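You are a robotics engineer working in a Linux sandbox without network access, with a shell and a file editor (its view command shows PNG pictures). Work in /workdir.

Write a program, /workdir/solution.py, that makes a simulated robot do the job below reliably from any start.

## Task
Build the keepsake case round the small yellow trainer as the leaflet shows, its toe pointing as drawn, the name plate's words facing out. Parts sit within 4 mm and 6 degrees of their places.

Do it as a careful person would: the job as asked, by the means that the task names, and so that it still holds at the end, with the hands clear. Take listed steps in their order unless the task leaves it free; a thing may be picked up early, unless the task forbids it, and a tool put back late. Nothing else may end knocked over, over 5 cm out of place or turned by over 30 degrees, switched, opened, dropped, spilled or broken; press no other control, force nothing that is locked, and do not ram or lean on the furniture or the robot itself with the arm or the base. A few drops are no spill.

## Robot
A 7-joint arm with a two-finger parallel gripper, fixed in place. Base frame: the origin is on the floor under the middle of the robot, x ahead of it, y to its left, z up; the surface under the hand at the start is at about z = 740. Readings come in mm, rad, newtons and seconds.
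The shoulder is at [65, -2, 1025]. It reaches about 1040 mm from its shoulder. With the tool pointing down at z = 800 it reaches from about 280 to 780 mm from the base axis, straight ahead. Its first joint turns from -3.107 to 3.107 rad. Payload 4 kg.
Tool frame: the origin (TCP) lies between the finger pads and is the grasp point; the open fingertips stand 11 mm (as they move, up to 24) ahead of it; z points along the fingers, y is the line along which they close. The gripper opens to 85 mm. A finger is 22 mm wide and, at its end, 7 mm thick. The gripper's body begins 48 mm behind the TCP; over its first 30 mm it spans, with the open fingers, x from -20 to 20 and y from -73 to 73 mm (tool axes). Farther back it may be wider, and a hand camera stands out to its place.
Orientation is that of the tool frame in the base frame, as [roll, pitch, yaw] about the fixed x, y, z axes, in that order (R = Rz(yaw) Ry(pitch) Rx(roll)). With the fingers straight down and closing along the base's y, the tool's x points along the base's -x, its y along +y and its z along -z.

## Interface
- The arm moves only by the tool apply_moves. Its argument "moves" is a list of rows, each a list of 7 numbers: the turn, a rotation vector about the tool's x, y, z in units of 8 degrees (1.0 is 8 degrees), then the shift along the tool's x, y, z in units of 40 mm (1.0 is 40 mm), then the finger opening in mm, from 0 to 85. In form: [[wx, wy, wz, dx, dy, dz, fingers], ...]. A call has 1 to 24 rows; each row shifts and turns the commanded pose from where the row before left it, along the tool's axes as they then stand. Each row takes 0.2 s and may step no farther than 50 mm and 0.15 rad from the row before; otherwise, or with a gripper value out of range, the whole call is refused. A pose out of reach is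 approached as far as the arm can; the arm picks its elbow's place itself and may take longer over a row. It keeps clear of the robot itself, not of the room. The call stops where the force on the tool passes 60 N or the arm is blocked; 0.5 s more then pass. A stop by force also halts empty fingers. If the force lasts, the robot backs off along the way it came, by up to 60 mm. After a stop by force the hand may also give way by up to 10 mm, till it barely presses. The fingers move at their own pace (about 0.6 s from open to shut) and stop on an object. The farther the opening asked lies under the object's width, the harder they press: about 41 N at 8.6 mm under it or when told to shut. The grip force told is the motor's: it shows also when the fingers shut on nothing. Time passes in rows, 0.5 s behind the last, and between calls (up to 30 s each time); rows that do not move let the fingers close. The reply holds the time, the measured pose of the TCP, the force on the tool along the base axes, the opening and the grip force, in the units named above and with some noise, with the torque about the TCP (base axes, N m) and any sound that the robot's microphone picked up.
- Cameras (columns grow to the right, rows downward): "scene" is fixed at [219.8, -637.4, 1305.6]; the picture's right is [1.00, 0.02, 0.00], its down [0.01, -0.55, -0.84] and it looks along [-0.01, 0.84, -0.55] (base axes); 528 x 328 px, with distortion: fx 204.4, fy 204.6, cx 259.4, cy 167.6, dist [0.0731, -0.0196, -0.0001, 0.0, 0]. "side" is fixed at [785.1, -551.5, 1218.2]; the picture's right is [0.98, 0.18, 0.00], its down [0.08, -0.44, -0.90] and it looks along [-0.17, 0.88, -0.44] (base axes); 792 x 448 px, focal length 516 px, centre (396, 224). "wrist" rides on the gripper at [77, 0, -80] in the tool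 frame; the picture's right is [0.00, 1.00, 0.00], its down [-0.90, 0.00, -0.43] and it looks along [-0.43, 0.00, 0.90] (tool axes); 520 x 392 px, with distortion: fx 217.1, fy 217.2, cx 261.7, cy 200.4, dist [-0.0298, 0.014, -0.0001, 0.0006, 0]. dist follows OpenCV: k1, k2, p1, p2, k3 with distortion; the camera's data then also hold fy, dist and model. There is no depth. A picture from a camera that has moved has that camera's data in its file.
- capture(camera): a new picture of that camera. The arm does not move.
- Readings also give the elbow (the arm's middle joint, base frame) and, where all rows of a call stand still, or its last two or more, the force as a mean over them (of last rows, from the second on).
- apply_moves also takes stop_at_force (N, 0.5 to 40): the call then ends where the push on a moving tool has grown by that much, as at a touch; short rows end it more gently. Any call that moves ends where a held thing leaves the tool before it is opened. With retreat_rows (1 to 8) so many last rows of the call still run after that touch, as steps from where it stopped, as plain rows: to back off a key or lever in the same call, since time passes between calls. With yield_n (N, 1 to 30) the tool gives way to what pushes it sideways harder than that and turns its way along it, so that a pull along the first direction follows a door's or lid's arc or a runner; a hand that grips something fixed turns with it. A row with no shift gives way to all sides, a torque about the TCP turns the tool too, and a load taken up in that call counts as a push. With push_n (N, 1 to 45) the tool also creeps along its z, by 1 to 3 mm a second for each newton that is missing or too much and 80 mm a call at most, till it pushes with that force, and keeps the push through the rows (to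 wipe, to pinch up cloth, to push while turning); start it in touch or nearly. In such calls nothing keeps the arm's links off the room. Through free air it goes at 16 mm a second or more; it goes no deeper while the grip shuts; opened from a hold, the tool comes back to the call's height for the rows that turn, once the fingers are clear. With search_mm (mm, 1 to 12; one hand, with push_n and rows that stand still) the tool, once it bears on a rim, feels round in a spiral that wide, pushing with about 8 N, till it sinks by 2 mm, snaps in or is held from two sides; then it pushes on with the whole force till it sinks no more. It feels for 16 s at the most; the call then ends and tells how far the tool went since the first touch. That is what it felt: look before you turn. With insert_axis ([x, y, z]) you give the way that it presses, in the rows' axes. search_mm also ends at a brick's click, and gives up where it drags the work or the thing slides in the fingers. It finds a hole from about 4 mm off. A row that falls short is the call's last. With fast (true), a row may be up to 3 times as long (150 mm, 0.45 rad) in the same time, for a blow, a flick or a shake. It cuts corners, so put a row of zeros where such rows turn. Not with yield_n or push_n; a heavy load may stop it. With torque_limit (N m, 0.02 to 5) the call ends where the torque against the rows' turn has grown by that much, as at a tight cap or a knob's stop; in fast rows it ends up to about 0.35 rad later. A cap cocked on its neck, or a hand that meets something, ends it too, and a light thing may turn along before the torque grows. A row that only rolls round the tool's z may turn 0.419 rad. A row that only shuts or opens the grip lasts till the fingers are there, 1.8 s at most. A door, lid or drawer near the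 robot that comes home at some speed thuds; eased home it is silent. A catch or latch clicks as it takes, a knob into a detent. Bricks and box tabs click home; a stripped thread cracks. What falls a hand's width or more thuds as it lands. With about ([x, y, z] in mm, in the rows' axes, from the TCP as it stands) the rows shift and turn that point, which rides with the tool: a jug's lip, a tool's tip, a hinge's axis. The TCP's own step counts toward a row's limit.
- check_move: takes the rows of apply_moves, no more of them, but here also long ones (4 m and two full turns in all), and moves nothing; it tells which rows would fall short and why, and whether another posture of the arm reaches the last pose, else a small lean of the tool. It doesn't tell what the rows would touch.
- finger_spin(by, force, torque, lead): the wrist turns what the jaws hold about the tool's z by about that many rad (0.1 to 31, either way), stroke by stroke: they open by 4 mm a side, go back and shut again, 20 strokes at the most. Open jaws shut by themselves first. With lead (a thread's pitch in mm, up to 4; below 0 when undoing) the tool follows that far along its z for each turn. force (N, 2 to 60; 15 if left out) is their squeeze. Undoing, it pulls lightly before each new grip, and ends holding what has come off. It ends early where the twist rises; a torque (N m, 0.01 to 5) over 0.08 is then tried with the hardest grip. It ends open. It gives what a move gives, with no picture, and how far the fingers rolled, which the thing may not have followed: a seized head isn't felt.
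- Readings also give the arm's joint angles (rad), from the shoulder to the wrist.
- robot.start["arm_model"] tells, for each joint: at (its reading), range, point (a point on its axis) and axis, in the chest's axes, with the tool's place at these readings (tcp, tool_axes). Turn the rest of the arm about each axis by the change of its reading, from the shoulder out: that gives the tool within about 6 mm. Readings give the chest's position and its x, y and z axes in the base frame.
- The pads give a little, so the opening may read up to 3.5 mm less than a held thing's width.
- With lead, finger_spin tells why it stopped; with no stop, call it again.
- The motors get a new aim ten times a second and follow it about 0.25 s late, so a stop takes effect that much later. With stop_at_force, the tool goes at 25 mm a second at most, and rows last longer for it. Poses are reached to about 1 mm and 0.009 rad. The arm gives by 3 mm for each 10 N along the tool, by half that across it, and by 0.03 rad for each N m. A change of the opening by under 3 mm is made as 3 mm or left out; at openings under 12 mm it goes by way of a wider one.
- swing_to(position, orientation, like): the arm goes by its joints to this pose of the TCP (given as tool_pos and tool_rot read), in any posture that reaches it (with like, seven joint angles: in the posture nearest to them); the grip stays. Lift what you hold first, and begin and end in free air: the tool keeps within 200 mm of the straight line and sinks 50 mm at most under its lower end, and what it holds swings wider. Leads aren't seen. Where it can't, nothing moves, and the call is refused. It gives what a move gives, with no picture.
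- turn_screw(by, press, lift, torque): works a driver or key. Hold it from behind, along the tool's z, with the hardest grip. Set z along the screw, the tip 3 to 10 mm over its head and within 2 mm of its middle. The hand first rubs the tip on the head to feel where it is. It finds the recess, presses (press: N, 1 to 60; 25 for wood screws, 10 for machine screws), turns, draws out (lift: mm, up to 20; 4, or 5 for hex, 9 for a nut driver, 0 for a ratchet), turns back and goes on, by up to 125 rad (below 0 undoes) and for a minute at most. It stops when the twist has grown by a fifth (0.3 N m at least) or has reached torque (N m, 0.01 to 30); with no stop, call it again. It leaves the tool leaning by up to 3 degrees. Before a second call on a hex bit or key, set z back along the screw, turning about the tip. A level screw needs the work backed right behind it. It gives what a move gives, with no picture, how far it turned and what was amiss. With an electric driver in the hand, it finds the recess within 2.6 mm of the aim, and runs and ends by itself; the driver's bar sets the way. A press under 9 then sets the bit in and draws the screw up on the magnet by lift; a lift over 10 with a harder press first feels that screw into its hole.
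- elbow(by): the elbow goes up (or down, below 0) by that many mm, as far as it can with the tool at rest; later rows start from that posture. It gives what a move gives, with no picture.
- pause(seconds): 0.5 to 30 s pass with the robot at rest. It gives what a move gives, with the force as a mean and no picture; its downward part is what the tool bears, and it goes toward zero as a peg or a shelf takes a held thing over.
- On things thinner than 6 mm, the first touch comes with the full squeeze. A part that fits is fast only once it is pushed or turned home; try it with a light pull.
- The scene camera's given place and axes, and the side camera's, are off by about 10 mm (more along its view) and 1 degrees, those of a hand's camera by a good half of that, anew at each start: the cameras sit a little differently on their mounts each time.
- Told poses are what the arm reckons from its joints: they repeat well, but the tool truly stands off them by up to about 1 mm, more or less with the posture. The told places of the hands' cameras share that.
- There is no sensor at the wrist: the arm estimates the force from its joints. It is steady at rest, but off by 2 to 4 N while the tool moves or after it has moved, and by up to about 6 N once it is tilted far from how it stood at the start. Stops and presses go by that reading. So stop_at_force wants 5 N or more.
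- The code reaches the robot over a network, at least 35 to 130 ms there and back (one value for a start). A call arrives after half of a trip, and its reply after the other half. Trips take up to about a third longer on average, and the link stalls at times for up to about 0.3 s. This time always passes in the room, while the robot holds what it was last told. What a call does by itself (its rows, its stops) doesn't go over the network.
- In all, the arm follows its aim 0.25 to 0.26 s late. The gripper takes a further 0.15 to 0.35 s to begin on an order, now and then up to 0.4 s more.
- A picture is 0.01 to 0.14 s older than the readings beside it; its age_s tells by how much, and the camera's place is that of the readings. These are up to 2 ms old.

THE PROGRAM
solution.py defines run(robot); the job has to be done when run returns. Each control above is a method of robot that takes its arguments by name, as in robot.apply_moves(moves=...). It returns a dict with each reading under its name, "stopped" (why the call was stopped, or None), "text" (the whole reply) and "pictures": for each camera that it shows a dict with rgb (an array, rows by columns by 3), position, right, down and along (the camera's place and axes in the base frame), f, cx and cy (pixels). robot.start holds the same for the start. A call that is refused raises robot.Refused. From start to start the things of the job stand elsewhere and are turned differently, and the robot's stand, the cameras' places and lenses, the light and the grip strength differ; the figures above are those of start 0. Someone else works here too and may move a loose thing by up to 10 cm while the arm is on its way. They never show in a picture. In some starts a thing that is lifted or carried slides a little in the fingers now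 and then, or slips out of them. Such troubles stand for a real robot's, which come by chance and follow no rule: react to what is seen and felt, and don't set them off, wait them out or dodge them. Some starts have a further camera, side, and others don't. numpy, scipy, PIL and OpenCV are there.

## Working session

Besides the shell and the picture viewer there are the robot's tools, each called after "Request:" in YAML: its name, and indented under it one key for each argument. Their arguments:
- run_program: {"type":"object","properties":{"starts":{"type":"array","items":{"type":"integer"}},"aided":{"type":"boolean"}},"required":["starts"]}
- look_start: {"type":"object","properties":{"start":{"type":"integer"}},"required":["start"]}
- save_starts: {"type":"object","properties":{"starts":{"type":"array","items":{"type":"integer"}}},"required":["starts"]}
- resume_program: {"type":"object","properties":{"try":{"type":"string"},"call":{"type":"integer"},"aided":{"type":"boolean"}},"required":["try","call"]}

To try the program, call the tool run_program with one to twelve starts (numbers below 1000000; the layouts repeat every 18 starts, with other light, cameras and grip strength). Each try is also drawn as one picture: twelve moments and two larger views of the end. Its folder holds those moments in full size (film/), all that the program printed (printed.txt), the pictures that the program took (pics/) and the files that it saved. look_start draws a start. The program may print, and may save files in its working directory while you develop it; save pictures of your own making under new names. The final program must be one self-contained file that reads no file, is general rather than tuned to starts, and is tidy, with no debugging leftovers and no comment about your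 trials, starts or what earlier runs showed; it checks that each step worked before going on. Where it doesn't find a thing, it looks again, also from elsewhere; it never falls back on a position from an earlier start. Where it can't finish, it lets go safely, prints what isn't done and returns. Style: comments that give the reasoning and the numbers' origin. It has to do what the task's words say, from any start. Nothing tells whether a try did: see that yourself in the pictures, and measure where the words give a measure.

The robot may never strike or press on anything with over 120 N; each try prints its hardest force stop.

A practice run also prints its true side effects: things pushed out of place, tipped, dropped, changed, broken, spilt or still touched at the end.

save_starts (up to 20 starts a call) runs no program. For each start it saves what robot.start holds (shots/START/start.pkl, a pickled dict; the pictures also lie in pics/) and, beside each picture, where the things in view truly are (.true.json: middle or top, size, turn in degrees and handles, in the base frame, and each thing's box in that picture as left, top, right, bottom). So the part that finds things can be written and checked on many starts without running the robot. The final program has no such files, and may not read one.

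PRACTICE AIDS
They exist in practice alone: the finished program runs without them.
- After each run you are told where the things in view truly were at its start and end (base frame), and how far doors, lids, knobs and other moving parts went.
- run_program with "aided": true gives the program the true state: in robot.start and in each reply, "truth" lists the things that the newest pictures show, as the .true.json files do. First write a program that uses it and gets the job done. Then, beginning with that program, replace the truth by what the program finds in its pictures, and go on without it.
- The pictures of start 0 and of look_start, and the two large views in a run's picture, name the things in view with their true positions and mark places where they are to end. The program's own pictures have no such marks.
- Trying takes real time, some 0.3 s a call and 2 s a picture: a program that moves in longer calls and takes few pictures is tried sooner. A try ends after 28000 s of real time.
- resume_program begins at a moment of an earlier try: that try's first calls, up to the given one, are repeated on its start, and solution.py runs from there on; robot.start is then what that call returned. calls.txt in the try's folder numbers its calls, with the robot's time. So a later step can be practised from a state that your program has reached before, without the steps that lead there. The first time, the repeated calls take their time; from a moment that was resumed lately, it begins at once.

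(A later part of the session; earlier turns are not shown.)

```bash
cd /workdir && cat src/f_things.py
```

```text
# --------------------------------------------------------------------------- the kit

def path(*points):
    """The edges from point to point."""
    return np.array(list(zip(points, points[1:])), float)


def outline(x0, x1, y0, y1, z):
    return path((x0, y0, z), (x1, y0, z), (x1, y1, z), (x0, y1, z), (x0, y0, z))


def uprights(spots, z0, z1):
    return np.array([((x, y, z0), (x, y, z1)) for x, y in spots], float)


def box_edges(x0, x1, y0, y1, z0, z1):
    return np.concatenate([outline(x0, x1, y0, y1, z1), outline(x0, x1, y0, y1, z0),
                           uprights(itertools.product((x0, x1), (y0, y1)), z0, z1)])


class Shape:
    """What a thing looks like and what room it takes, in its own frame.

    `spread` is how far it usually stands from where it is expected (a step() about its foot),
    `enough` the share of its edges that shows it to be there, `marks` as for search(), `twins`
    the turns that leave it looking much the same, though it isn't.
    """

    def __init__(self, colours, edges, solids, spread, enough=0.55, marks=None, twins=(), paint=None):
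        self.colours, self.paint, self.glass = colours, paint, colours == 'glass'
        self.edges, self.solids, self.spread = np.concatenate(edges), solids, spread
        self.enough, self.marks, self.twins = enough, marks, twins
        self.foot, self.middle = shift(z=solids.heights[0]), shift(*solids.middle[0])

    def turned(self, pose, way):
        """A pose turned about the shape's middle."""
        return pose @ self.middle @ way @ inv(self.middle)

    def squared(self, pose):
        """A pose turned about the shape's middle till its steepest axis is upright."""
        up = pose[2, :3]
        axis = np.eye(3)[np.abs(up).argmax()] * np.sign(up[np.abs(up).argmax()])
        return self.turned(pose, turn(*np.degrees(np.cross(axis, up))))


# All sizes were measured in wrist pictures of the kit. The case's frame has its origin in the
# middle of the felt on the base's top, the plate's slot towards -y. A part's is in its top.
TABLE, TRAY, FLOOR = 740.0, 749.0, 760.0   # heights of the table, both trays and the base's top
FELT, RIM, LID_TOP = (-98, 98, -40, 40), (-129.7, 129.7, -87.8, 66.5), (-128, 128, -65, 65)
POST_HEIGHT, PEG = 102.0, 13.0
FREE = 36.0   # stands in for the depth of a place that has no rim: any touch within half of it is home
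NOT_OAK = 'table white pine felt yellow'

BASE = Shape(
    'oak', [outline(*FELT, 1.3), outline(-30.5, 30.5, -78.1, -74.4, 0), outline(*RIM, 0)]
    + [outline(x - 4.8, x + 4.8, y - 4.8, y + 4.8, 0) for x in (-113, 113) for y in (-50, 50)],
    Boxes.of((*RIM, -20, 0)), (1.5, 1.5, 0.4, 0, 0, 0.5), twins=[180],
    marks=[('felt', ring(*FELT, 0, -6)), ('oak', ring(*FELT, 0, 6)),
           ('oak', ring(*RIM, 0, -6)), (NOT_OAK, ring(*RIM, -20, 8))])

# The felt, and as slight bumps the sockets and the slot: nothing should be stood on their edges.
BASE_MARKS = Boxes.of((*FELT, 0, 1.3), (-31, 31, -79, -74, 0, 0.3),
                      *[(x - 5, x + 5, y - 5, y + 5, 0, 0.3) for x in (-113, 113) for y in (-50, 50)])

# A post has grooves in its +x and +y faces, 3.8 mm wide with a mouth of 6.6 mm at the top.
GROOVES = np.concatenate([path((-3.3, 9, 0), (-3.3, 3, 0), (3.3, 3, 0), (3.3, 9, 0)),
                          path((9, -3.3, 0), (3, -3.3, 0), (3, 3.3, 0), (9, 3.3, 0)),
                          uprights([(-1.9, 9), (1.9, 9), (9, -1.9), (9, 1.9)], -POST_HEIGHT, -10)])
POST = Shape(
    'oak', [GROOVES, path((-3.3, 9, 0), (-9, 9, 0), (-9, -9, 0), (9, -9, 0), (9, -3.3, 0)),
     path((3.3, 9, 0), (9, 9, 0), (9, 3.3, 0)), box_edges(-9, 9, -9, 9, -POST_HEIGHT, 0)[4:],
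     box_edges(-4.5, 4.5, -4.5, 4.5, -POST_HEIGHT - PEG, -POST_HEIGHT)[4:]],
    Boxes.of((-9, 9, -9, 9, -POST_HEIGHT, 0), (-4.5, 4.5, -4.5, 4.5, -POST_HEIGHT - PEG, -POST_HEIGHT)),
    (1.5, 1.5, 0.3, 0, 0, 1.5))

# The back wall is a 4 mm board between two such posts, its felt and grooves towards -y.
WALL_ENDS = shift(x=-113) @ turn(z=-90), shift(x=113) @ turn(z=180)
WALL_BOARD = (-104, 104, -2, 2, -POST_HEIGHT, -2)
WALL = Shape(
    'oak felt', [box_edges(*WALL_BOARD)[:8:2]] + [carry(end, POST.edges) for end in WALL_ENDS],
    Boxes.of(WALL_BOARD) + POST.solids.at(WALL_ENDS[0]) + POST.solids.at(WALL_ENDS[1]),
    (1.5, 1.5, 0.3, 0, 0, 0.5), twins=[180],
    paint=lambda points, normals: 1 * ((normals[:, 1] < -1e-6) & (np.abs(points[:, 0]) < 104)))


def slab(colours, length, height, lean, **more):
    """A 3 mm sheet on its edge, which has play between the rails of its holder and so may lean."""
    span = (-length / 2, length / 2, -1.5, 1.5, -height, 0)
    return Shape(colours, [box_edges(*span)], Boxes.of(span), (2, 0.4, 0.3, lean, 0, 0.3), **more)


SHORT_PANE, LONG_PANE = (slab('glass', length, 100, 1.5, enough=0.45) for length in (90, 216))
PLATE = slab('yellow pine', 60, 30, 3, enough=0.65, paint=lambda points, normals: 1 * (
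    (normals[:, 1] < 0) & (np.abs(points[:, 0]) < 27) & (np.abs(points[:, 2] + 11.5) < 9)))

# The lid may lie with one side on the board, tilted by some 4 degrees.
LID = Shape(
    'oak yellow', [outline(*LID_TOP, -20), outline(-29.5, 29.5, -6.5, 6.5, -0.7)],
    Boxes.of((*LID_TOP, -36, -20), (-30, 30, -7, 7, -20, 0)), (2, 2, 2, 2, 2, 1), enough=0.72,
    paint=lambda points, normals: 1 * (points[:, 2] > -19),
    marks=[('oak', ring(*LID_TOP, -20, -7)), ('oak', ring(*LID_TOP, -20, -35)),
           (NOT_OAK, ring(*LID_TOP, -20, 14))])

# The trainer's origin is under the middle of its sole, its toe towards +x. Its edges are the seams
# between yellow and white: the toe cap, the sole's sides, the eyelet strips and the heel patch.
TRAINER = Shape(
    'yellow',
    [path((41, 19, 33.5), (50.5, 11, 34), (56.8, 1, 34.5), (57.2, -9, 34.5), (50.5, -18, 34), (41, -24, 33.5)),
     path((-54, 22, 20), (-30, 21, 19), (-10, 22, 16), (10, 25, 14), (28, 27, 13), (45, 23, 12)),
     path((-54, -22, 20), (-30, -19, 19), (-5, -21, 15.5), (15, -26, 14), (32, -29, 13), (46, -27.5, 12))]
    + [path((-22, 13 * side, 65), (-21, 20.5 * side, 64), (0, 19.5 * side, 53), (16, 18.5 * side, 44.5),
            (22, 16 * side, 41), (23, 8 * side, 41)) for side in (-1, 1)]
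    + [path((-56.5, 22 * side, 22), (-56.5, 22 * side, 47)) for side in (-1, 1)],
    Boxes.of((-80, -22, -19, 19, 0, 62), (-22, 10, -18, 18, 0, 44), (10, 70, -20, 15, 0, 30),
             (-84, -76, -8, 8, 0, 73)),
    (2, 2, 0.4, 0, 0, 1.5), enough=0.66, twins=[180],
    marks=[('yellow', [(x, y, 36) for x in (-40, -20, 0, 20) for y in (-23, 23)] + [(34, y, 36) for y in (-14, 0, 14)]),
           ('white', [(68, y, 26) for y in (-12, 0, 12)] + [(76, 0, 26)]),
           ('white pine', [(x, 0, 52) for x in (-10, 0, 10)]),
           ('pine table oak felt', ring(-84, 84, -32, 32, 26, 14, 4))])

# The rack holds the wall and the panes, the board the posts and the plate; the trainer stands on it.
RACK_TOP, BOARD_TOP = (-145, 145, -100, 100), (-135, 135, -150, 150)
RACK = Shape(
    'pine', [outline(*RACK_TOP, 0)],
    Boxes.of((*RACK_TOP, -9, 0), *[(x - 13, x + 13, 57, 83, 0, 16) for x in (-113, 113)],
             *[(x - half, x + half, y + 2 * side, y + 8 * side, 0, 18)
               for x, y, half in ((0, 0, 70), (-70, -70, 30), (70, -70, 30)) for side in (-1, 1)]),
    (2, 2, 0.3, 0, 0, 0.7),
    marks=[('pine white', ring(*RACK_TOP, 0, -7)), ('pine white', ring(*RACK_TOP, 0, -50)),
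           ('table white oak', ring(*RACK_TOP, 0, 7))])
BOARD = Shape(
    'pine', [outline(*BOARD_TOP, 0)],
    Boxes.of((*BOARD_TOP, -9, 0), *[(x - 13, x + 13, -88, -62, 0, 16) for x in (-105, -45)],
             *[(-95, -55, -128 + 2 * side, -128 + 8 * side, 0, 9) for side in (-1, 1)]),
    (2, 2, 0.3, 0, 0, 0.7),
    marks=[('pine oak', ring(*BOARD_TOP, 0, -7)), ('pine', ring(*BOARD_TOP, 0, -25)),
           ('table white oak', ring(*BOARD_TOP, 0, 7))])

# The leaflet's origin is the middle of its foot; it leans back (+y) by 25 degrees. It only has to
# be kept clear of, for which its colours place it well enough.
LEAFLET = Shape(
    'mixed', [np.empty((0, 2, 3))], Boxes.of((-212, 212, -3, 6, 0, 295)).at(turn(x=-25)), None,
    marks=[('white', [(x, 3, 6) for x in range(-200, 201, 25)]),
           ('table pine oak', [(x, -10, 6) for x in range(-200, 201, 25)]),
           ('white', [(x, 0.466 * z, z) for x in (-200, 200) for z in (30, 70)]),
           ('table pine oak', [(x, 0.466 * z, z) for x in (-224, 224) for z in (30, 70)])])


class Thing:
    """A thing and where it is: `local` is its pose on its `bearer`, which it moves with.

    A thing that stands by itself has no bearer; `level` is the height of its origin then.
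    """

    def __init__(self, name, shape, level=None, marks=()):
        self.name, self.shape, self.level, self.marks = name, shape, level, list(marks)
        self.bearer = self.local = None

    @property
    def pose(self):
        return self.local if self.bearer is None else self.bearer.pose @ self.local

    def put(self, pose, bearer=None):
        self.bearer, self.local = bearer, pose if bearer is None else inv(bearer.pose) @ pose


class Part(Thing):
    """A thing that goes into the case.

    `places` are the poses in the case that are equally right, `entry` is how deep it goes in.
    `holder` and `home` say where the kit keeps it, `sunk` how deep it stands in there.
    `grips` are for when it stands, `holds` as for odd_grips().
    """

    def __init__(self, name, shape, places, entry, grips, holds=(), holder=None, home=None, sunk=FREE, level=None):
        super().__init__(name, shape, level)
        self.places, self.entry, self.grips, self.holds = places, entry, grips, holds
        self.holder, self.home, self.sunk = holder, home, sunk
        self.grip = self.place = None   # as chosen by Job.plan()
        self.taken_from = None          # the pose and the bearer before it was last picked up
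        self.as_gripped = None          # how it looked in the fingers before it was lifted
        self.lost_at = None             # where it was last known to be, till it is seen again
        self.astray = False             # whether it may lie any way
        self.doubtful = False           # whether it has been dropped or missed before

    def miss(self):
        """It wasn't where it seemed to be. Once, it may have been moved; twice, it has fallen."""
        self.astray, self.doubtful = self.astray or self.doubtful, True


class Grip:
    """The tool's pose on a part, for a `spot` of the part that is to lie `depth` behind the tips.

    `taking` and `leaving` are the open hand's poses from the grip outwards, for a part that has fallen.
    """

    def __init__(self, spot, heading, lean, width, cost, depth=11.0, play=22.0):
        self.width, self.cost = width, cost
        self.pose = spot @ pointing_down(heading, lean) @ shift(z=depth - fingertip(width))
        self.opening = min(width + play, 78)
        self.taking = self.leaving = np.array([shift(z=back) @ self.pose for back in (0, 15, 30, 45)])

    def askew(self, angle):
        """The same grip turned about a post, which the pads then hold by its edges unless it gives."""
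        grip, way = copy.copy(self), turn(z=angle)
        grip.pose, grip.taking, grip.leaving = way @ self.pose, way @ self.taking, way @ self.leaving
        grip.width, grip.cost = self.width + 3, self.cost + 2 + abs(angle) / 5
        return grip

    def holds(self, gap):
        """Whether the fingers are on the part; the pads may give by 3.5 mm, empty they read under 1."""
        return max(self.width - 3.5, 1.0) < gap < self.width + 2


def edge_grips(width, offsets):
    """From above, 25 mm down a top edge. Upright and central is best: the part can't swing then."""
    return [Grip(shift(x, 0, -25), heading, lean, width, abs(lean) / 10 + abs(x) / 15)
            for x in offsets for heading in (0, 180) for lean in range(-40, 21, 10)]


POST_GRIPS = [Grip(shift(z=-22), heading, lean, 18, abs(lean) / 10)
              for heading in (0, 90, 180, 270) for lean in range(-40, 21, 10)]
# The case leaves no room to take the trainer by its sides, so the heel's wall is pinched. That
# wall is 7 mm thick and slopes by 7 degrees; with the pads along it, the trainer hangs level.
HEEL = shift(-76.5, 0, 55)
TRAINER_GRIPS = [Grip(HEEL @ turn(y=7), heading, lean, 7, abs(lean) / 8)
                 for heading in (90, 270) for lean in range(-30, 21, 10)]
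# The slot is 25 mm from the long pane, too near for the fingers' links: the plate goes by its ends.
PLATE_GRIPS = [Grip(shift(0, y, -5), heading, lean, 60, abs(lean) / 15 + abs(y) / 6)
               for y in (0, -4) for heading in (90, 270) for lean in range(-25, 26, 5)]
# The lid's handle is taken across or by its ends, whichever lets the tool lean out to reach it.
LID_GRIPS = [Grip(shift(z=-6 if abs(lean) < 25 else -3), heading, lean, width, abs(lean) / 15 + width / 60)
             for heading, width in ((0, 14), (90, 60), (180, 14), (270, 60)) for lean in range(-50, 21, 10)]


@functools.cache
def odd_grips(part):
    """Grips from all sides on a fallen part, the cheaper the more of the pads is on it.

    Its holds are (point, heading, width, slope, how far the fingertips may go past the point crosswise).
    """
    pad = np.array(list(itertools.product(np.arange(-10.75, 11, 0.5), [0], np.arange(-19.75, 0, 0.5))))
    solids, grips = part.shape.solids, []
    for (point, heading, width, slope, beyond), lean in itertools.product(part.holds, range(-180, 180, 10)):
        along, across = np.abs(turn(z=lean)[:2, 0])
        depth = np.clip((beyond - 11 * along) / max(across, 1e-6), -40, 11)
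        grip = Grip(shift(*point) @ turn(y=slope), heading, lean, width, abs(point[0]) / 40, depth, play=12)
        area = min(solids.contain(carry(grip.pose, pad + (0, side * (width / 2 - 0.2), fingertip(width)))).sum()
                   for side in (-1, 1)) / 4
        if area > (10 if part.shape is PLATE else 80) and hand(grip.opening).at(grip.pose).gap(solids) > 1:
            grip.cost += 2 * np.log2(440 / area)
            grip.taking = grip.leaving = np.array([grip.pose @ shift(z=-back) for back in (0, 15, 30, 45)])
            grips.append(grip)
            # Where the fingers stop short, the tool can lean across a lying post, to reach further out.
            if part.shape is POST and beyond <= 3:
                grips += [grip.askew(side * (22 - 3.3 * beyond)) for side in (-1, 1)]
    return grips


def scoops(pane, ground):
    """Grips on a pane that the hand can't line up with as it lies; it is too wide for the jaws.

    One pad goes under an edge at a slant, and raises it till the pane stands between the fingers.
    """
    for side in (0, 90, 180, 270):
        # In the hinge's frame, z leads from the far edge to the near one and y is up from the underside.
        frame = pane.shape.middle @ turn(y=side)
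        frame = frame @ turn(z=180 * ((pane.pose @ frame)[2, 1] < 0))
        half, _, depth = np.abs(frame[:3, :3]).T @ pane.shape.solids.half[0]
        hinge, xs, pushes = frame @ shift(0, -1.5, -depth), np.arange(-half, half, 3), np.arange(0, 101, 2)
        ahead = carry(pane.pose @ hinge, [[(x, 0, -push) for push in pushes] for x in xs])
        free = np.where(ground.room(ahead) < -3, pushes, np.inf).min(1)
        touching = xs[free <= free.min() + 2]
        # About a hinge that slopes by much, a pane doesn't swing.
        slants = (20, 35, 45, 60, 72, 82) if abs((pane.pose @ hinge)[2, 0]) < 0.45 else (20,)
        for along in np.linspace(11 - half, half - 11, 2 * int(half / 20) + 1):
            # What is met to one side of the push only turns the pane.
            stop = free.min() if touching.min() - 11 <= along <= touching.max() + 11 else np.inf
            for slant, lean in itertools.product(slants, (-20, 0, 20)):
                yield from scoop(pane, ground, hinge @ shift(along), 2 * depth, stop, slant, lean, abs(along) / 30)


def scoop(pane, ground, hinge, span, stop, slant, lean, cost):
    """One such grip, for either side of the camera, if it can work; the pane slides for `stop` if pushed."""

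    def pad(raised, pushed, overlap):
        """The end of the pad, with the edge on it; its z points back along the finger."""
        edge = hinge @ shift(z=-pushed) @ turn(x=-raised) @ shift(z=span)
        return edge @ turn(x=raised - slant) @ shift(z=-overlap) @ turn(y=lean)

    # It reaches as far under the edge as the ground allows; on a flat pane it only meets the edge's face.
    tip = list(itertools.product((-11, 0, 11), (0, -4, -7.5), [0]))
    overlap = next((overlap for overlap in np.arange(12, -2.1, -0.5) if all(
        ground.room(carry(pane.pose @ pad(0, pushed, overlap), tip)).min() > 0.6 for pushed in (-8, 3))), None)
    if overlap is None:
        return
    # A pad that is within 43 degrees of upright just pushes a level pane along, unless something stops
    # that. Each degree of the pane's slope allows half a degree more.
    rise, slope = np.degrees(np.arcsin((pane.pose @ [pad(0, 0, 0), hinge])[[0, 1], 2, [1, 2]]))
    pressed = overlap < 1 or rise + slope / 2 < 43
    push = stop if pressed else 0
    if push == np.inf:
        return
    # The pad gains on the edge as it rises, so that the edge can't slip off it.
    way = [pad(share * (slant - 10), push + 3 + 8 * share, overlap) for share in np.linspace(1, 0, 6)]
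    way = [shift(*-8 * (way[0] @ turn(y=-lean))[:3, 2]) @ way[0], *way,
           pad(0, -4 - overlap * np.cos(np.radians(slant)), overlap)]
    cost += 5 + slant / 15 + abs(lean) / 10 + 16 / (overlap + 4) + span / 60 + 6 * pressed + push / 30
    for heading in (0, 180):
        # It is taken to be as deep in the hand as it can get; by how much it isn't is felt later.
        grip = Grip(hinge @ shift(0, 1.5, span - overlap - 20) @ turn(y=lean), heading, 0, 3, cost, depth=0, play=29)
        grip.taking = way @ shift(0, grip.opening / 2, fingertip(grip.opening)) @ pointing_down(heading)
        yield grip


def face_holds(xs, zs):
    return [((x, 0, z), heading, 3, 0, 99) for x in xs for z in zs for heading in (0, 180)]


# The fingertips stop 2 mm short of what a post lies on, and just short of the wall's board. For
# the thin plate they go down till they touch.
POST_HOLDS = [((0, 0, z), heading, 18, 0, beyond)
              for z in (-22, -50, -80) for heading in (0, 90, 180, 270) for beyond in (99, 7, 3, 0)]
WALL_HOLDS = ([((x, 0, z), heading, 4, 0, 99) for x in (-50, 0, 50) for z in (-22, -82) for heading in (0, 180)]
              + [((x, 0, z), heading, 18, 0, -2.5 if heading % 180 else 99)
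                 for x in (-113, 113) for z in (-22, -55) for heading in (0, 90, 180, 270)])
PLATE_HOLDS = (face_holds((-24, 0, 24), (-3, -15, -27))
               + [((0, 0, z), heading, 60, 0, beyond) for z in (-10, -15, -20) for heading in (90, 270) for beyond in (99, 2.3)]
               + [((x, 0, -15), heading, 30, 90, 1.8) for x in (-15, 0, 15) for heading in (90, 270)])


def kit():
    """The leaflet, the base and the trays; and the parts in the leaflet's order."""
    base, leaflet = Thing('base', BASE, FLOOR), Thing('leaflet', LEAFLET, TABLE)
    # What stands on a tray at the start tells which way round it is.
    rack = Thing('rack', RACK, TRAY, [('oak felt', [(x, 70, 70) for x in range(-113, 114, 28)])])
    board = Thing('board', BOARD, TRAY, [('oak', [(x, -75, z) for x in (-105, -45) for z in (50, 90)])])

    def either_way(pose):
        return [pose, pose @ turn(z=180)]

    def pane(name, shape, place, home):
        holds = face_holds(np.linspace(-1, 1, 5) * (shape.solids.half[0, 0] - 12), (-12, -50, -88))
        return Part(name, shape, either_way(place), POST_HEIGHT, edge_grips(3, (0, -15, 15)), holds, rack, home, 18)

    def post(name, place, x):
        return Part(name, POST, [place], PEG, POST_GRIPS, POST_HOLDS, board, shift(x, -75, 118), 16)

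    parts = [
        Part('back wall', WALL, [shift(0, 50, POST_HEIGHT)], PEG, edge_grips(4, (0, -15, 15)),
             WALL_HOLDS, rack, shift(0, 70, 118), 16),
        post('left post', shift(-113, -50, POST_HEIGHT), -105),
        post('right post', shift(113, -50, POST_HEIGHT) @ turn(z=90), -45),
        Part('trainer', TRAINER, [shift(0.7, 0.7, 1)], FREE, TRAINER_GRIPS, level=TRAY),
        pane('left pane', SHORT_PANE, shift(-113, 0, 100) @ turn(z=90), shift(-70, -70, 100)),
        pane('right pane', SHORT_PANE, shift(113, 0, 100) @ turn(z=90), shift(70, -70, 100)),
        pane('long pane', LONG_PANE, shift(0, -50, 100), shift(0, 0, 100)),
        Part('name plate', PLATE, [shift(0, -76.25, 22)], 8, PLATE_GRIPS,
             PLATE_HOLDS, board, shift(-75, -128, 30), 9),
        Part('lid', LID, either_way(shift(z=128)), 5, LID_GRIPS, level=TRAY + 36)]
    return [leaflet, base, board, rack], parts
```

```bash
cd /workdir && cat src/f_zlost.py
```

```text
# --------------------------------------------------------------------------- finding what has fallen

def tinted(colour, panes):
    """A colour as it shows through a number of panes, each of which pulls it towards blue-green."""
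    return (-0.14, 0.06) + 0.68 ** panes * (np.array(colour) - (-0.14, 0.06))


class Clues:
    """Where a view shows colours that the known things don't account for.

    `known` are (boxes, their materials). For each material that is `wanted`, `odds` tells pixel by
    pixel how much better it fits there than what is known, as a logarithm.
    """

    def __init__(self, view, mount, cast, known, wanted):
        self.view, self.mount, self.eye = view, mount, view.eye(mount)
        rays, size = view.rays(mount)[::2, ::2], view.rgb.shape[1::-1]
        depths = {}
        for boxes, names in known + [(view.in_front, 'mixed')]:
            depth = boxes.depth(self.eye, rays.reshape(-1, 3), slack=-7 * (names == 'mixed'))
            depth = cv2.resize(depth.reshape(rays.shape[:2]), size, interpolation=cv2.INTER_NEAREST)
            depths[names] = np.minimum(depths.get(names, np.inf), depth)
        glass = depths.pop('glass', np.inf)
        self.depth = np.min(list(depths.values()), axis=0)
        seen = np.minimum(cv2.GaussianBlur(chroma(view), (0, 0), 0.8) - cast, (1.0, 0.75))

        def around(mask):
            return cv2.dilate(mask.astype(np.uint8), np.ones((5, 5))) > 0

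        def like(one, two):
            """From 0 to 1, for a range of colours. Strong ones vary more, the second ratio twice as much."""
            spread = (0.012 + 0.06 * np.linalg.norm(two)) * np.array([1, 2])
            off, way = (seen - one) / spread, (two - one) / spread + 1e-6
            return np.exp(-0.5 * ((off - np.clip(off @ way / (way @ way), 0, 1)[..., None] * way) ** 2).sum(2))

        glazed, bare = around(glass < self.depth), around(glass >= self.depth)

        def shows(name, panes=0):
            """Whether a material shows, through the known panes and `panes` more."""
            colour = np.array(MATERIALS[name])
            plain = like(tinted(colour, 0.6), tinted(colour, 1.6)) if panes else like(0.75 * colour, 1.2 * colour)
            return np.maximum(bare * plain, glazed * like(tinted(colour, 1.5 * panes), tinted(colour, 1.4 + 1.5 * panes)))

        zones = {name: np.any([around(depth == self.depth) for names, depth in depths.items() if name in names], axis=0)
                 for name in MATERIALS if any(name in names for names in depths)}
        usual = np.max([zone * shows(name) for name, zone in zones.items()], axis=0).clip(0.15)
        odds = [np.max([zone * shows(name, 1) for name, zone in zones.items()], axis=0) if sought == 'glass'
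                else shows(sought) for sought in wanted]
        # A pane may mirror anything, so any strange colour is as likely with it as without.
        least = 0.2 if wanted == ['glass'] else 0.05
        self.odds = np.log((least + np.array(odds)) / (0.05 + usual)).astype(np.float32)
        # What the known panes mirror may hide a dark thing behind them.
        self.odds[:, glazed] = np.maximum(self.odds, 0.2 * self.odds)[:, glazed]
        # Nothing is gained on things of many colours. Glass isn't told from the blend along a rim.
        mixed = around(depths['mixed'] == self.depth)
        self.odds[:, mixed] = self.odds[:, mixed].clip(max=0)
        if wanted == ['glass']:
            self.odds[:, mixed | (sum(around(depth == self.depth) for depth in depths.values()) > 1)] = 0
        self.odds[:, view.image.mean(2) < 14] = 0

    def softened(self, width, strict):
        """A copy in which the odds are a mean over `width` mm at the table, those below 0 scaled by `strict`."""
        clues = copy.copy(self)
        pixels = 0.4 * width * self.view.focal[0] / (self.eye[2] - TABLE)
        clues.odds = np.array([cv2.GaussianBlur(np.maximum(odds, strict * odds), (0, 0), pixels) for odds in self.odds])
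        return clues

    def score(self, points, normals, kinds):
        """The odds summed over the pixels that a skin covers; a normal is as long as its patch is large."""
        sight = self.eye - points
        distance = np.linalg.norm(sight, axis=-1)
        area = np.maximum((normals * sight).sum(-1), 0) / distance ** 3
        pixels = np.round(self.view.pixels(points, self.mount)).astype(int)
        column, row = np.moveaxis(np.clip(pixels, 0, np.array(self.depth.shape[::-1]) - 1), -1, 0)
        shown = (pixels[..., 0] == column) & (pixels[..., 1] == row) & (distance < self.depth[row, column] + 2)
        return (area * shown * self.odds[kinds, row, column]).sum(-1) * self.view.focal.prod()


def skin(solids, pitch):
    """Points on the faces of boxes, about `pitch` apart, and normals as long as their share of the area."""
    points, normals = [], []
    for middle, axes, half in zip(solids.middle, solids.axes, solids.half):
        counts = np.ceil(2 * half / pitch).astype(int)
        for way, side in itertools.product(range(3), (-1, 1)):
            ticks = [[side] if k == way else (2 * np.arange(n) + 1) / n - 1 for k, n in enumerate(counts)]
            face = np.stack(np.meshgrid(*ticks), -1).reshape(-1, 3) * half @ axes.T + middle
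            points.append(face)
            normals.append(np.tile(side * axes[:, way] * 4 * half.prod() / half[way] / len(face), (len(face), 1)))
    points, normals = np.concatenate(points), np.concatenate(normals)
    return points, normals


class Cover:
    """Rates poses of a shape by how well it covers the clues, and by whether it could lie so.

    The shape is taken as points, `fine` of them along its diagonal. While a pose is still far off,
    what speaks against it counts only by the share `strict`.
    """

    def __init__(self, shape, clues, ground, fine, strict=1.0):
        self.size = np.linalg.norm(np.ptp(shape.edges.reshape(-1, 3), axis=0))
        points, normals = skin(shape.solids, self.size / fine)
        outer = ~shape.solids.contain(points + 0.5 * normals / np.linalg.norm(normals, axis=1)[:, None])
        self.points, self.normals = points[outer], normals[outer]
        self.kinds = shape.paint(self.points, self.normals) if shape.paint else 0
        self.clues, self.ground = [clue.softened(self.size / fine, strict) for clue in clues], ground
        # What a perfect match would score, were the odds 1.
        self.worth = np.linalg.norm(self.normals, axis=1).sum() / 4 * sum(
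            (clue.view.focal[0] / (clue.eye[2] - TABLE)) ** 2 for clue in clues)

    def spots(self, poses):
        return spread_over(poses, self.points)

    def __call__(self, poses):
        spots, normals = self.spots(poses), self.normals @ poses[:, :3, :3].transpose(0, 2, 1)
        score = sum(clue.score(spots, normals, self.kinds) for clue in self.clues) / self.worth
        room = self.ground.room(spots)
        # It neither floats nor sinks in, and it rather lies low.
        return (score - 0.004 * np.maximum(room.min(1) - 2, 0) - 0.1 * np.clip(-room - 1, 0, 10).mean(1)
                - 0.001 * (spots[..., 2].mean(1) - TABLE))


class Ground:
    """The height of what is known, in cells of 2 mm round a point."""

    def __init__(self, solids, middle, radius=500):
        self.corner, self.heights = middle[:2] - radius, np.full((radius, radius), TABLE, np.float32)
        points = skin(solids, 1.5)[0]
        np.maximum.at(self.heights, self.cells(points), points[:, 2])

    def cells(self, points):
        cells = np.clip((points[..., :2] - self.corner) / 2, 0, len(self.heights) - 1).astype(int)
        return cells[..., 0], cells[..., 1]

    def room(self, points):
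        return points[..., 2] - self.heights[self.cells(points)]

    def snapped(self, shape, pose):
        """What is nearly square on level ground is exactly so; the pictures tell that to only some 6 mm."""
        flat, points = shape.squared(pose), skin(shape.solids, 8)[0]
        spots = carry(flat, points)
        room = self.room(spots[spots[:, 2] < spots[:, 2].min() + 0.3])
        flat = shift(z=-room.min()) @ flat
        return flat if np.ptp(room) < 0.5 and np.abs(carry(flat, points) - carry(pose, points)).max() < 7 else pose

    def level_spots(self, shape, way, frames, uneven=0.5):
        """Poses, turned by `way` and any yaw, in which a shape rests with room round it.

        The ground under it may be `uneven` by that much; it is then set down on the highest point.
        """
        # The table's edges aren't known, but between the things that stand on it there is table.
        firm = cv2.fillConvexPoly(np.zeros(self.heights.shape, np.uint8), cv2.convexHull(
            np.argwhere(self.heights.T > TABLE).astype(np.int32)), 1) > 0
        firm = minimum_filter(firm, 9) & (maximum_filter(self.heights, 9) - minimum_filter(self.heights, 9) < uneven)
        start = way @ inv(shape.middle)
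        start = shift(z=-shape.solids.at(start).heights[0]) @ start
        points = carry(start, skin(shape.solids, 12)[0])
        grid = [shift(x, y) for x in range(-180, 181, 36) for y in range(-180, 181, 18)]
        poses = (np.array(frames)[:, None, None] @ np.array(grid)[:, None]
                 @ [turn(z=yaw) for yaw in range(0, 360, 20)]).reshape(-1, 4, 4)
        feet = self.cells(spread_over(poses, points[points[:, 2] < 0.3]))
        poses[:, 2, 3] = self.heights[feet].max(1)
        level = np.ptp(self.heights[feet], axis=1) < uneven
        poses = poses[firm[feet].all(1) & level & (poses[:, 2, 3] < FLOOR + 2)]
        spots = spread_over(poses, points)
        beside = maximum_filter(self.heights, 21)[self.cells(spots)].max(1)
        return poses[(self.room(spots).min(1) > -0.5) & (beside < poses[:, 2, 3] + 25)] @ start


def likely_poses(shape, clues, ground, middle, radius, guesses=()):
    """The poses, lying any way, in which a shape best covers the clues; the best comes first.

    Thousands of random poses climb uphill in ever smaller steps, and the worse ones drop out.
    """
    random = np.random.default_rng(0)
    cover = Cover(shape, clues, ground, 7, 0.3)
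    places = np.r_[middle[:2], TABLE] + random.uniform((-radius, -radius, 0), (radius, radius, 150), (200000, 3))
    promise = sum(np.max([clue.score(places[:, None], (clue.eye - places)[:, None], kind)
                          for kind in range(len(clue.odds))], axis=0) for clue in cover.clues)
    poses = np.tile(np.eye(4), (4000, 1, 1))
    poses[:, :3, 3] = places[np.argsort(-promise)[:8000:2]]
    poses[:, :3, :3] = Rotation.random(len(poses), random).as_matrix()
    # Half of them start square to the table, as things mostly lie.
    poses[::2, :3, :3] = (Rotation.from_euler('z', random.uniform(0, 7, (2000, 1))).as_matrix()
                          @ SQUARE_TURNS[random.integers(24, size=2000), :3, :3])
    poses = poses @ inv(shape.middle)
    poses[:, 2, 3] -= ground.room(cover.spots(poses)).min(1).clip(0)
    for keep, rounds, fine, strict in ((800, 20, 7, 0.2), (200, 50, 10, 0.5), (40, 150, 20, 1.0)):
        cover = Cover(shape, clues, ground, fine, strict)
        scores = cover(poses)
        poses = np.array([*poses[np.argsort(-scores)[:keep]], *guesses])
        scores, count = cover(poses), len(poses)
        for _ in range(rounds):
            # A step moves some of the freedoms, by little or much; now and then it turns the shape over.
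            steps = random.normal(size=(count, 6)) * (random.random((count, 6)) < 0.5) * random.lognormal(size=(count, 1))
            moves = np.tile(np.eye(4), (count, 1, 1))
            moves[:, :3, 3] = steps[:, :3] * cover.size / fine / 5
            moves[:, :3, :3] = Rotation.from_rotvec(steps[:, 3:] / fine).as_matrix()
            over = random.random(count) < 0.15
            moves[over] = SQUARE_TURNS[random.integers(24, size=over.sum())]
            moved = shape.turned(poses, moves)
            tried = cover(moved)
            poses[tried > scores], scores = moved[tried > scores], np.maximum(tried, scores)
    return poses[np.argsort(-scores)], cover


SQUARE_TURNS = np.array([turn(*vector) for vector in Rotation.create_group('O').as_rotvec(degrees=True)])


def best_fit(shape, poses, cover, views, mount, others):
    """Refine the best few of `poses` by their edges, each also in the ways round that look alike."""
    starts = []
    corners = shape.solids.half[0] * list(itertools.product((-1, 1), repeat=3))
    for pose in poses:
        spots = carry(pose @ shape.middle, corners)
        if len(starts) < 4 and all(np.linalg.norm(spots[:, None] - other, axis=2).min(1).max() > 5 for _, other in starts):
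            starts.append((pose, spots))
    if shape.glass:
        views = [view.keen() for view in views]

    def refined(pose, spread=(4, 4, 4, 6, 6, 6), **options):
        fit = Fit(shape.edges, shape.solids, pose, others, views, mount, pose @ shape.middle, spread, **options)
        fit.colours = cover(fit.pose[None])[0]
        return fit

    def merit(fit):
        return fit.support + 0.5 * fit.colours / max(cover(poses[:1])[0], 0.25)

    best = max((refined(pose, reaches=reaches) for pose, _ in starts
                for reaches in ((9, 6, 4, 3, 2, 1.5), (3, 3, 2, 1.5))), key=merit).pose
    twins = [way for way in SQUARE_TURNS if np.abs(np.abs(way[:3, :3]) @ corners[-1] - corners[-1]).max() < 6]
    if shape is LID:   # which looks much the same both ways up, but can't lie flat on its handle
        twins = [way for way in twins if tilt_of(best @ way) < 90]
    # Edges that run side by side may have caught it askew, so it is also tried square to the table.
    square = [refined(shape.turned(shape.squared(best), way), (4, 4, 4, 1, 1, 1), hunt=2.5).pose for way in twins]
    return max((refined(pose) for pose in square + [shape.turned(best, way) for way in twins]), key=merit)


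def by_its_grooves(pose, views, mount, others):
    """A post's pose, turned so that the two faces with dark middle stripes are its +x and +y."""
    ways, stripes = [pose @ turn(z=90 * k) for k in range(4)], []
    for way in ways:
        face, seen = carry(way, [[(9, y, z) for y in np.arange(-6.5, 7)] for z in range(-90, -14, 5)]), []
        for view in views:
            eye = carry(inv(way), view.eye(mount))
            shown = view.shows(face[:, 7], mount) & ~others.hide(view.eye(mount), face[:, 7])
            if eye[0] - 9 > max(0.6 * abs(eye[1]), 0.2 * abs(eye[2] + 50)) and shown.sum() > 4:
                light = np.log(np.median(sample(view.image, view.pixels(face[shown], mount)).sum(2), axis=0) + 20)
                seen.append(min(light[:4].max(), light[-4:].max()) - light[4:-4].min())
        stripes.append(max(seen, default=0.5))   # a groove makes about 1, a plain face 0
    note('grooves', np.array(stripes))
    return ways[np.argmax(stripes + np.roll(stripes, -1))]
```

```bash
cd /workdir && cat src/g_bench.py
```

```text
# --------------------------------------------------------------------------- getting about

class Bench:
    """The arm among the things: what it sees of them, and the ways that keep clear of them."""

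    TOP = Boxes.of((-1500, 1500, -1500, 1500, TABLE - 50, TABLE))

    def __init__(self, robot):
        self.robot, self.arm = robot, Arm(robot)
        self.mount = told_mount(robot.start['pictures']['wrist'], self.arm.pose)
        self.cast, self.shaken = None, False   # the light's colour; whether something has just fallen
        others, self.parts = kit()
        self.leaflet, self.base, self.board, self.rack = others
        self.things = others + self.parts

    @property
    def held(self):
        return next((part for part in self.parts if part.bearer is self.arm), None)

    def solids(self, but=(), opaque=False):
        """The boxes of all that is known and not in the hand."""
        return sum((thing.shape.solids.at(thing.pose) for thing in self.things
                    if thing.local is not None and thing.bearer is not self.arm and thing not in but
                    and not (opaque and thing.shape.glass)), Boxes())

    def load(self):
        """The hand with what it holds, in the tool frame."""
        held = self.held
        return hand(self.arm.gap) + (held.shape.solids.at(held.local) if held else Boxes())

    @property
    def safe(self):
        """The height above which only the leaflet is in the way, wherever things are moved to."""
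        # A part that is lost may be standing on its end.
        return 25 + max([TRAY + 118] + [TABLE + 225 if part.lost_at is not None else part.shape.solids.at(part.pose).heights[1]
                                        for part in self.parts if part.local is not None and part is not self.held])

    # ---- ways

    def column(self, pose, load, height):
        """Poses up from `pose` till `load` is above `height`; they bend where the reach ends."""
        poses, rise = [pose], height - load.at(pose).heights[0]
        count = max(0, int(np.ceil(rise / 25)))
        wrist = self.arm.wrist(pose)
        inward = np.r_[wrist[:2], 0] / np.hypot(*wrist[:2]) * (-3 if np.linalg.norm(wrist) > 500 else 3)
        for _ in range(count):
            pose = shift(z=rise / count) @ pose
            while self.arm.spare_reach(pose) < min(8, self.arm.spare_reach(shift(*inward) @ pose)):
                pose = shift(*inward) @ pose
            poses.append(pose)
        return poses

    def swing_room(self, postures, load):
        """The least gap on a swing by the joints through these postures; it may not sag much either."""
        solids = self.solids() + self.TOP.at(shift(z=self.safe - 40 - TABLE))
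        return min(load.at(self.arm.forward(joints)[0]).gap(solids)
                   for one, two in zip(postures, postures[1:])
                   for joints in np.linspace(one, two, 3 + int(np.abs(two - one).max() / 0.06)))

    def drawn_up(self, pose, rise, inward):
        """A pose that is higher and, as far as the arm can fold, nearer to the robot."""
        arm = self.arm
        way = turn(z=arm.bearing(pose[:3, 3]))[:2, 0] * -min(inward, np.linalg.norm(pose[:2, 3]) - 400)
        poses = [shift(*share * way, rise) @ pose for share in (1, 0.5, 0)]
        return next((up for up in poses if arm.spare_reach(up) > 0 and arm.bend(up) < 115 and not arm.barred(up)), pose)

    def travel(self, goal):
        """Straight up, over everything and straight down to `goal`, feeling for a touch there."""
        load = self.load()
        self.checked(self.arm.line(*self.column(self.arm.aim, load, self.safe + 10)[1:]))
        down = self.column(goal, load, self.safe + 10)[::-1]
        ends = [self.arm.aim, down[0]]
        postures = [np.array(self.arm.reading['joint angles']), self.arm.posture(down[0])]
        # A swing bulges and sags; if the plain one comes near anything, go higher and further in.
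        routes = []
        for rise, inward in ((0, 0), (40, 40), (80, 100), (140, 180)):
            stops = [self.drawn_up(end, rise, inward) for end in ends if rise]
            joints = [self.arm.solve(stop, like)[0] for stop, like in zip(stops, postures)] + postures[1:]
            routes.append((self.swing_room(postures[:1] + joints, load), stops + ends[1:], joints))
            if routes[-1][0] >= min([22] + [load.at(end).gap(self.solids()) - 4 for end in ends]):
                break
        room, stops, joints = max(routes, key=lambda route: route[0])
        if room < 4:
            raise Trouble('there is no clear way for the hand')
        for stop, posture in zip(stops, joints):
            self.checked(self.arm.swing(stop, posture))
        self.checked(self.arm.line(*down[1:], stop_at_force=10))

    def checked(self, stopped):
        """For a move through what should be free air."""
        held = self.held
        if held and ('left the tool' in (stopped or '') or not held.grip.holds(self.arm.gap)):
            note('slipped', held, six_of(held.pose), six_of(held.taken_from[0]))
            held.lost_at, self.shaken = held.pose[:3, 3], True
            # A pane often drops back into its slot, where it shows best to a look at that very place.
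            held.astray, held.doubtful = held.astray or not held.shape.glass, True
            held.put(*held.taken_from)
            raise Trouble(f'the {held.name} slipped out of the fingers')
        if stopped:
            raise Trouble(f'the arm was stopped on its way ({stopped})')

    # ---- pictures

    def shoot(self):
        """A picture at rest, as it may be 0.14 s older than the arm's reading."""
        self.arm.rest_a_moment()
        return View(self.robot.capture(camera='wrist')['pictures']['wrist'], self.arm.pose, self.arm.gap)

    def past_the_load(self, view):
        held = self.held
        return view.behind(held.shape.solids.at(held.pose)) if held and not held.shape.glass else view

    def gaze(self):
        """The camera's best line of sight past the fingers and what they hold, in the tool frame."""
        # The fingers fill the picture's lower part; the rest is centred 10 degrees off the tool's z.
        lines = np.array([turn(y=out)[:3, 2] for out in (-10, -3, 4, 10)])
        held, eye = self.held, self.mount[:3, 3]
        if held is None:
            return lines[0]
        return lines[held.shape.solids.at(held.local).hide(eye, eye + 300 * lines, slack=-8).argmin()]

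    def viewpoint(self, point, headings, lean=0.0, higher=0.0):
        """The pose over everything, nearest to those asked for, from which a point is seen; if any."""
        load, solids, options, gaze = self.load(), self.solids(), [], self.gaze()
        for heading, aside, out, more in itertools.product(
                headings, (0, -25, 25, -50, 50), (0, 15, 30, 45, 60), (0, 40, 80)):
            pose = pointing_down(heading + aside, lean - out)
            sight = pose[:3, :3] @ gaze
            pose[:3, 3] = point - pose[:3, :3] @ self.mount[:3, 3]
            back = (self.safe + 10 + higher + more - load.at(pose).heights[0]) / -sight[2]
            pose[:3, 3] -= back * sight
            roll = abs(self.arm.roll(pose))
            if self.arm.spare_reach(pose) > 10 and roll < 140 and 0 < back < 700 and not self.arm.barred(pose):
                options.append((abs(aside) / 25 + out / 15 + more / 40 + roll / 200, pose))
        options.sort(key=lambda option: option[0])
        return next((pose for _, pose in options if load.at(pose).gap(solids) > 25), None)

    def look_from(self, pose):
        if pose is None:
            raise Trouble('there is no place to look from')
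        self.travel(pose)
        return self.past_the_load(self.shoot())

    def look_at(self, point, headings, lean=0.0, higher=0.0):
        return self.look_from(self.viewpoint(point, headings, lean, higher))

    def look_round(self, point, higher=0.0):
        """Two views of a point, from sides at right angles."""
        return [self.look_at(point, [self.arm.bearing(point) + side], higher=higher) for side in (-45, 45)]

    def look_about(self, point, higher=0.0):
        """Up to four views of a point, each slanting by some 30 degrees from another side."""
        poses = [self.viewpoint(point, [self.arm.bearing(point) + side], lean, higher)
                 for side, lean in ((-45, 20), (-45, -40), (45, -40), (45, 20))]
        return [self.look_from(pose) for pose in poses if pose is not None]

    # ---- finding things

    def fit(self, thing, views, pose=None, hunt=3.0, **options):
        pose, shape = thing.pose if pose is None else pose, thing.shape
        options.setdefault('spread', shape.spread)
        fit = Fit(shape.edges, shape.solids, pose, self.solids([thing], opaque=True), views, self.mount,
                  pose @ shape.foot, hunt=hunt, **options)
        fit.good = fit.support >= shape.enough and fit.weakest >= 0.6 * shape.enough
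        return fit

    def spot(self, thing, views, middle, radius, marks=(), taken=()):
        """A loose thing's rough pose by its colours, and how well they agree."""
        marks, middle = thing.shape.marks + list(marks), np.r_[middle[:2], thing.level]
        if thing is not self.leaflet:   # whose drawings have the colours of the kit
            views = [view.behind(LEAFLET.solids.at(self.leaflet.pose)) for view in views]
        pose, _ = search(marks, views, self.mount, self.cast, middle, radius, range(0, 360, 5), 5, taken)
        return search(marks, views, self.mount, self.cast, pose[:3, 3], 16, yaw_of(pose) + np.arange(-6, 7), 2)

    def settle(self, thing, views, pose, hunt=5.0):
        """The best fit near a rough pose, or near one of its twins if that is clearly better."""
        # Any one way of closing in may be caught by a wrong edge; bold outlines allow a second one.
        ways = [dict(hunt=hunt)] + [dict(hunt=0, reaches=(12, 8, 5, 3))] * (thing.bearer is None)
        fits = [max((self.fit(thing, views, self.fit(thing, views, pose @ turn(z=angle), **way).pose, hunt - 3)
                     for way in ways), key=lambda fit: fit.support) for angle in (0, *thing.shape.twins)]
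        note('twins', thing.name, [round(float(fit.support), 2) for fit in fits])
        return max(fits, key=lambda fit: fit.support + 0.1 * (fit is fits[0]))

    def confirm(self, thing, views):
        """Whether the base or a tray is about where it was; if so, it is measured afresh."""
        if thing is self.base and self.parts[-1].bearer is thing:
            return True   # the lid hides it
        fit = self.fit(thing, views)
        note('confirm', thing, fit)
        if fit.good:
            thing.put(shift(*fit.pose[:2, 3], thing.level) @ turn(z=yaw_of(fit.pose)))
        return fit.good

    def survey(self):
        """Find everything from high up; where that fails, add views from further out and elsewhere."""
        views = []
        # A view takes in some 100 degrees.
        for bearings, radius in (((70, 45, 20, -5), 400), ((-15, 10, 35, 60), 500), ((22, -30, -55), 550)):
            try:
                for bearing in bearings:
                    self.travel(turn(z=bearing) @ shift(radius, 0, 1130) @ pointing_down(0, -35))
                    views.append(self.shoot())
                return self.identify(views)
            except Trouble as trouble:
                print(f'Looking again: {trouble}.')
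        raise Stuck('the kit is not found')

    def identify(self, views):
        """Place the loose things by their colours and then, with the camera's mount known, exactly."""
        self.cast = table_chroma(views)
        middle = np.mean([view.tool[:2, 3] for view in views], axis=0) * 1.6
        tried = {thing: [] for thing in self.things if thing.level}
        tried[self.rack] = tried[self.board]   # the rack is much like a part of the board

        def next_place(thing):
            pose, agreed = self.spot(thing, views, middle, 560, thing.marks, tried[thing])
            note('survey', thing.name, six_of(pose)[[0, 1, 5]].round(), '%.2f' % agreed)
            tried[thing].append(pose)
            return pose, agreed

        for thing in tried:
            pose, agreed = next_place(thing)
            if agreed < 0.6:
                raise Trouble(f'the {thing.name} is not seen')
            thing.put(pose)
        for part in self.parts:
            if part.holder:
                part.put(part.holder.pose @ part.home, part.holder)
        all_views = views + self.calibrate(views)

        def closer(thing, pose):
            return self.spot(thing, all_views, pose[:3, 3], 40, thing.marks)[0]

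        self.leaflet.put(closer(self.leaflet, self.leaflet.pose))
        for thing in tried:
            if thing not in (self.leaflet, self.base):
                fits = [self.settle(thing, all_views, closer(thing, thing.pose))]
                # Something in the room may have a thing's colours, but hardly its edges too.
                while len(fits) < 4 and fits[-1].support < Fit.CHANCE + 0.2:
                    fits.append(self.settle(thing, all_views, closer(thing, next_place(thing)[0])))
                thing.put(max(fits, key=lambda fit: fit.support).pose)
                note('settled', thing, *fits)
        for tray in (self.rack, self.board):
            self.turn_right_way(tray, all_views)
        self.mind_the_room()

    def mind_the_room(self):
        """The kit is laid out from the table's end, where a wall stands some 260 mm past the rack's middle.

        The hand is up to 100 mm wider than the wrist's axis, so that keeps 130 mm from there.
        """
        outward = (self.rack.pose - self.board.pose)[:3, 3]
        outward /= np.linalg.norm(outward)
        self.arm.fence = outward, (self.rack.pose[:3, 3] - self.arm.shoulder) @ outward + 130

    def turn_right_way(self, tray, views):
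        """A tray's outline fits both ways round; the right one is that in which its parts show."""
        poses, shown = [tray.pose, tray.pose @ turn(z=180)], []
        for pose in poses:
            tray.put(pose)
            shown.append(np.mean([self.fit(part, views).support for part in self.parts if part.bearer is tray]))
        note('right way', tray.name, np.array(shown))
        tray.put(poses[np.argmax(shown)])
        if max(shown) < Fit.CHANCE + 0.1:
            raise Trouble(f'the parts on the {tray.name} are not seen')

    def calibrate(self, far_views):
        """Measure the base and the camera's mount together, from four sides; returns those views.

        Turned about the base, an error of the mount moves round with the hand, and so shows.
        """
        point = self.base.pose[:3, 3]
        views = [self.look_at(point, [self.arm.bearing(point) + side]) for side in (-130, -45, 45, 130)]
        free = dict(spread=(10, 10, 0, 0, 0, 3), mount_spread=(6, 6, 6, 0.7, 0.7, 0.7))
        others = self.solids([self.base], opaque=True)
        # The felt comes first, as its bold outline can be caught from far off.
        felt = Fit(BASE.edges[:4], BASE.solids, self.base.pose, others, views + far_views, self.mount,
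                   self.base.pose, reaches=(24, 16, 10, 6, 3), **free)
        fit = max((Fit(BASE.edges, BASE.solids, pose, others, views + far_views, felt.mount, pose, **free)
                   for pose in (felt.pose, felt.pose @ turn(z=180))), key=lambda fit: fit.support)
        note('calibrated', self.base, fit, six_of(inv(self.mount) @ fit.mount))
        if fit.support < 0.8:
            raise Trouble('the views of the base do not agree')
        self.mount = fit.mount
        self.base.put(fit.pose)
        return views

    def find_again(self, thing):
        """Whether a loose thing that isn't where it was can be found; it may have been moved by 100 mm."""
        point = thing.pose[:3, 3]
        views = []
        for higher, radius in ((80, 140), (180, 300)):
            views += self.look_round(point, higher)
            pose, _ = self.spot(thing, views, point, radius)
            if thing.shape in (RACK, BOARD) and abs(wrap(yaw_of(pose) - yaw_of(thing.pose))) > 90:
                pose = pose @ turn(z=180)
            fit = self.settle(thing, views, pose)
            note('found again', thing, fit)
            if fit.good:
                thing.put(fit.pose)
                return True
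        return False

    def clues(self, part, views):
        """What the views show of a part's colours, beyond all else that is known."""
        known = [(self.TOP, 'table'), (Boxes.of((*FELT, 0, 1.3)).at(self.base.pose), 'felt')] + [
            (thing.shape.solids.at(thing.pose), 'mixed' if thing.shape is TRAINER else thing.shape.colours)
            for thing in self.things if thing is not part]
        return [Clues(view, self.mount, self.cast, known, part.shape.colours.split()) for view in views]

    def seek(self, part):
        """Find a part that has fallen, however it lies: by its colours from afar, then from close by."""
        shape, views = part.shape, []
        point = np.r_[(part.pose[:3, 3] if part.lost_at is None else part.lost_at)[:2], FLOOR]
        guesses = [part.pose] + [self.base.pose @ place for place in part.places]
        part.astray = True
        for radius, higher in ((280, 0), (450, 100)):
            part.lost_at = point
            views += self.look_about(point, higher)
            # What it fell on may have been pushed a little.
            for thing in self.things:
                if thing.level and thing is not part and thing is not self.leaflet:
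                    fit = self.fit(thing, views)
                    note('review', thing, fit)
                    if fit.good and len(fit.hits) > 80:
                        thing.put(fit.pose, thing.bearer)
            ground, others = Ground(self.solids([part]), point), self.solids([part], opaque=True)
            clues = self.clues(part, views)
            poses, _ = likely_poses(shape, clues, ground, point, radius, guesses)
            part.put(poses[0])
            part.lost_at, middle = None, (part.pose @ shape.middle)[:3, 3]
            near = self.look_about(middle)
            views += near
            poses, cover = likely_poses(shape, clues + self.clues(part, near), ground, middle, 60, [*poses[:3], *guesses])
            fit = best_fit(shape, poses, cover, views, self.mount, others)
            note('sought', part, fit, '%.2f' % fit.colours, fit.pose[2, :3])
            if len(fit.hits) > 150 and fit.support - shape.enough > max(0, 0.1 - 2 * fit.colours):
                break
        else:
            part.lost_at = point
            raise Stuck(f'the {part.name} is not to be found')
        pose = ground.snapped(shape, fit.pose)
        if shape is POST:
            pose = by_its_grooves(pose, views, self.mount, others)
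        if shape.glass and tilt_of(pose) > 90:
            pose = shape.turned(pose, turn(x=180))
        part.put(pose, self.base if shape is LID and self.covers_case(pose) else None)
        return views

    def covers_case(self, pose):
        return pose[2, 3] > FLOOR + 100 and np.linalg.norm(pose[:2, 3] - self.base.pose[:2, 3]) < 130
```

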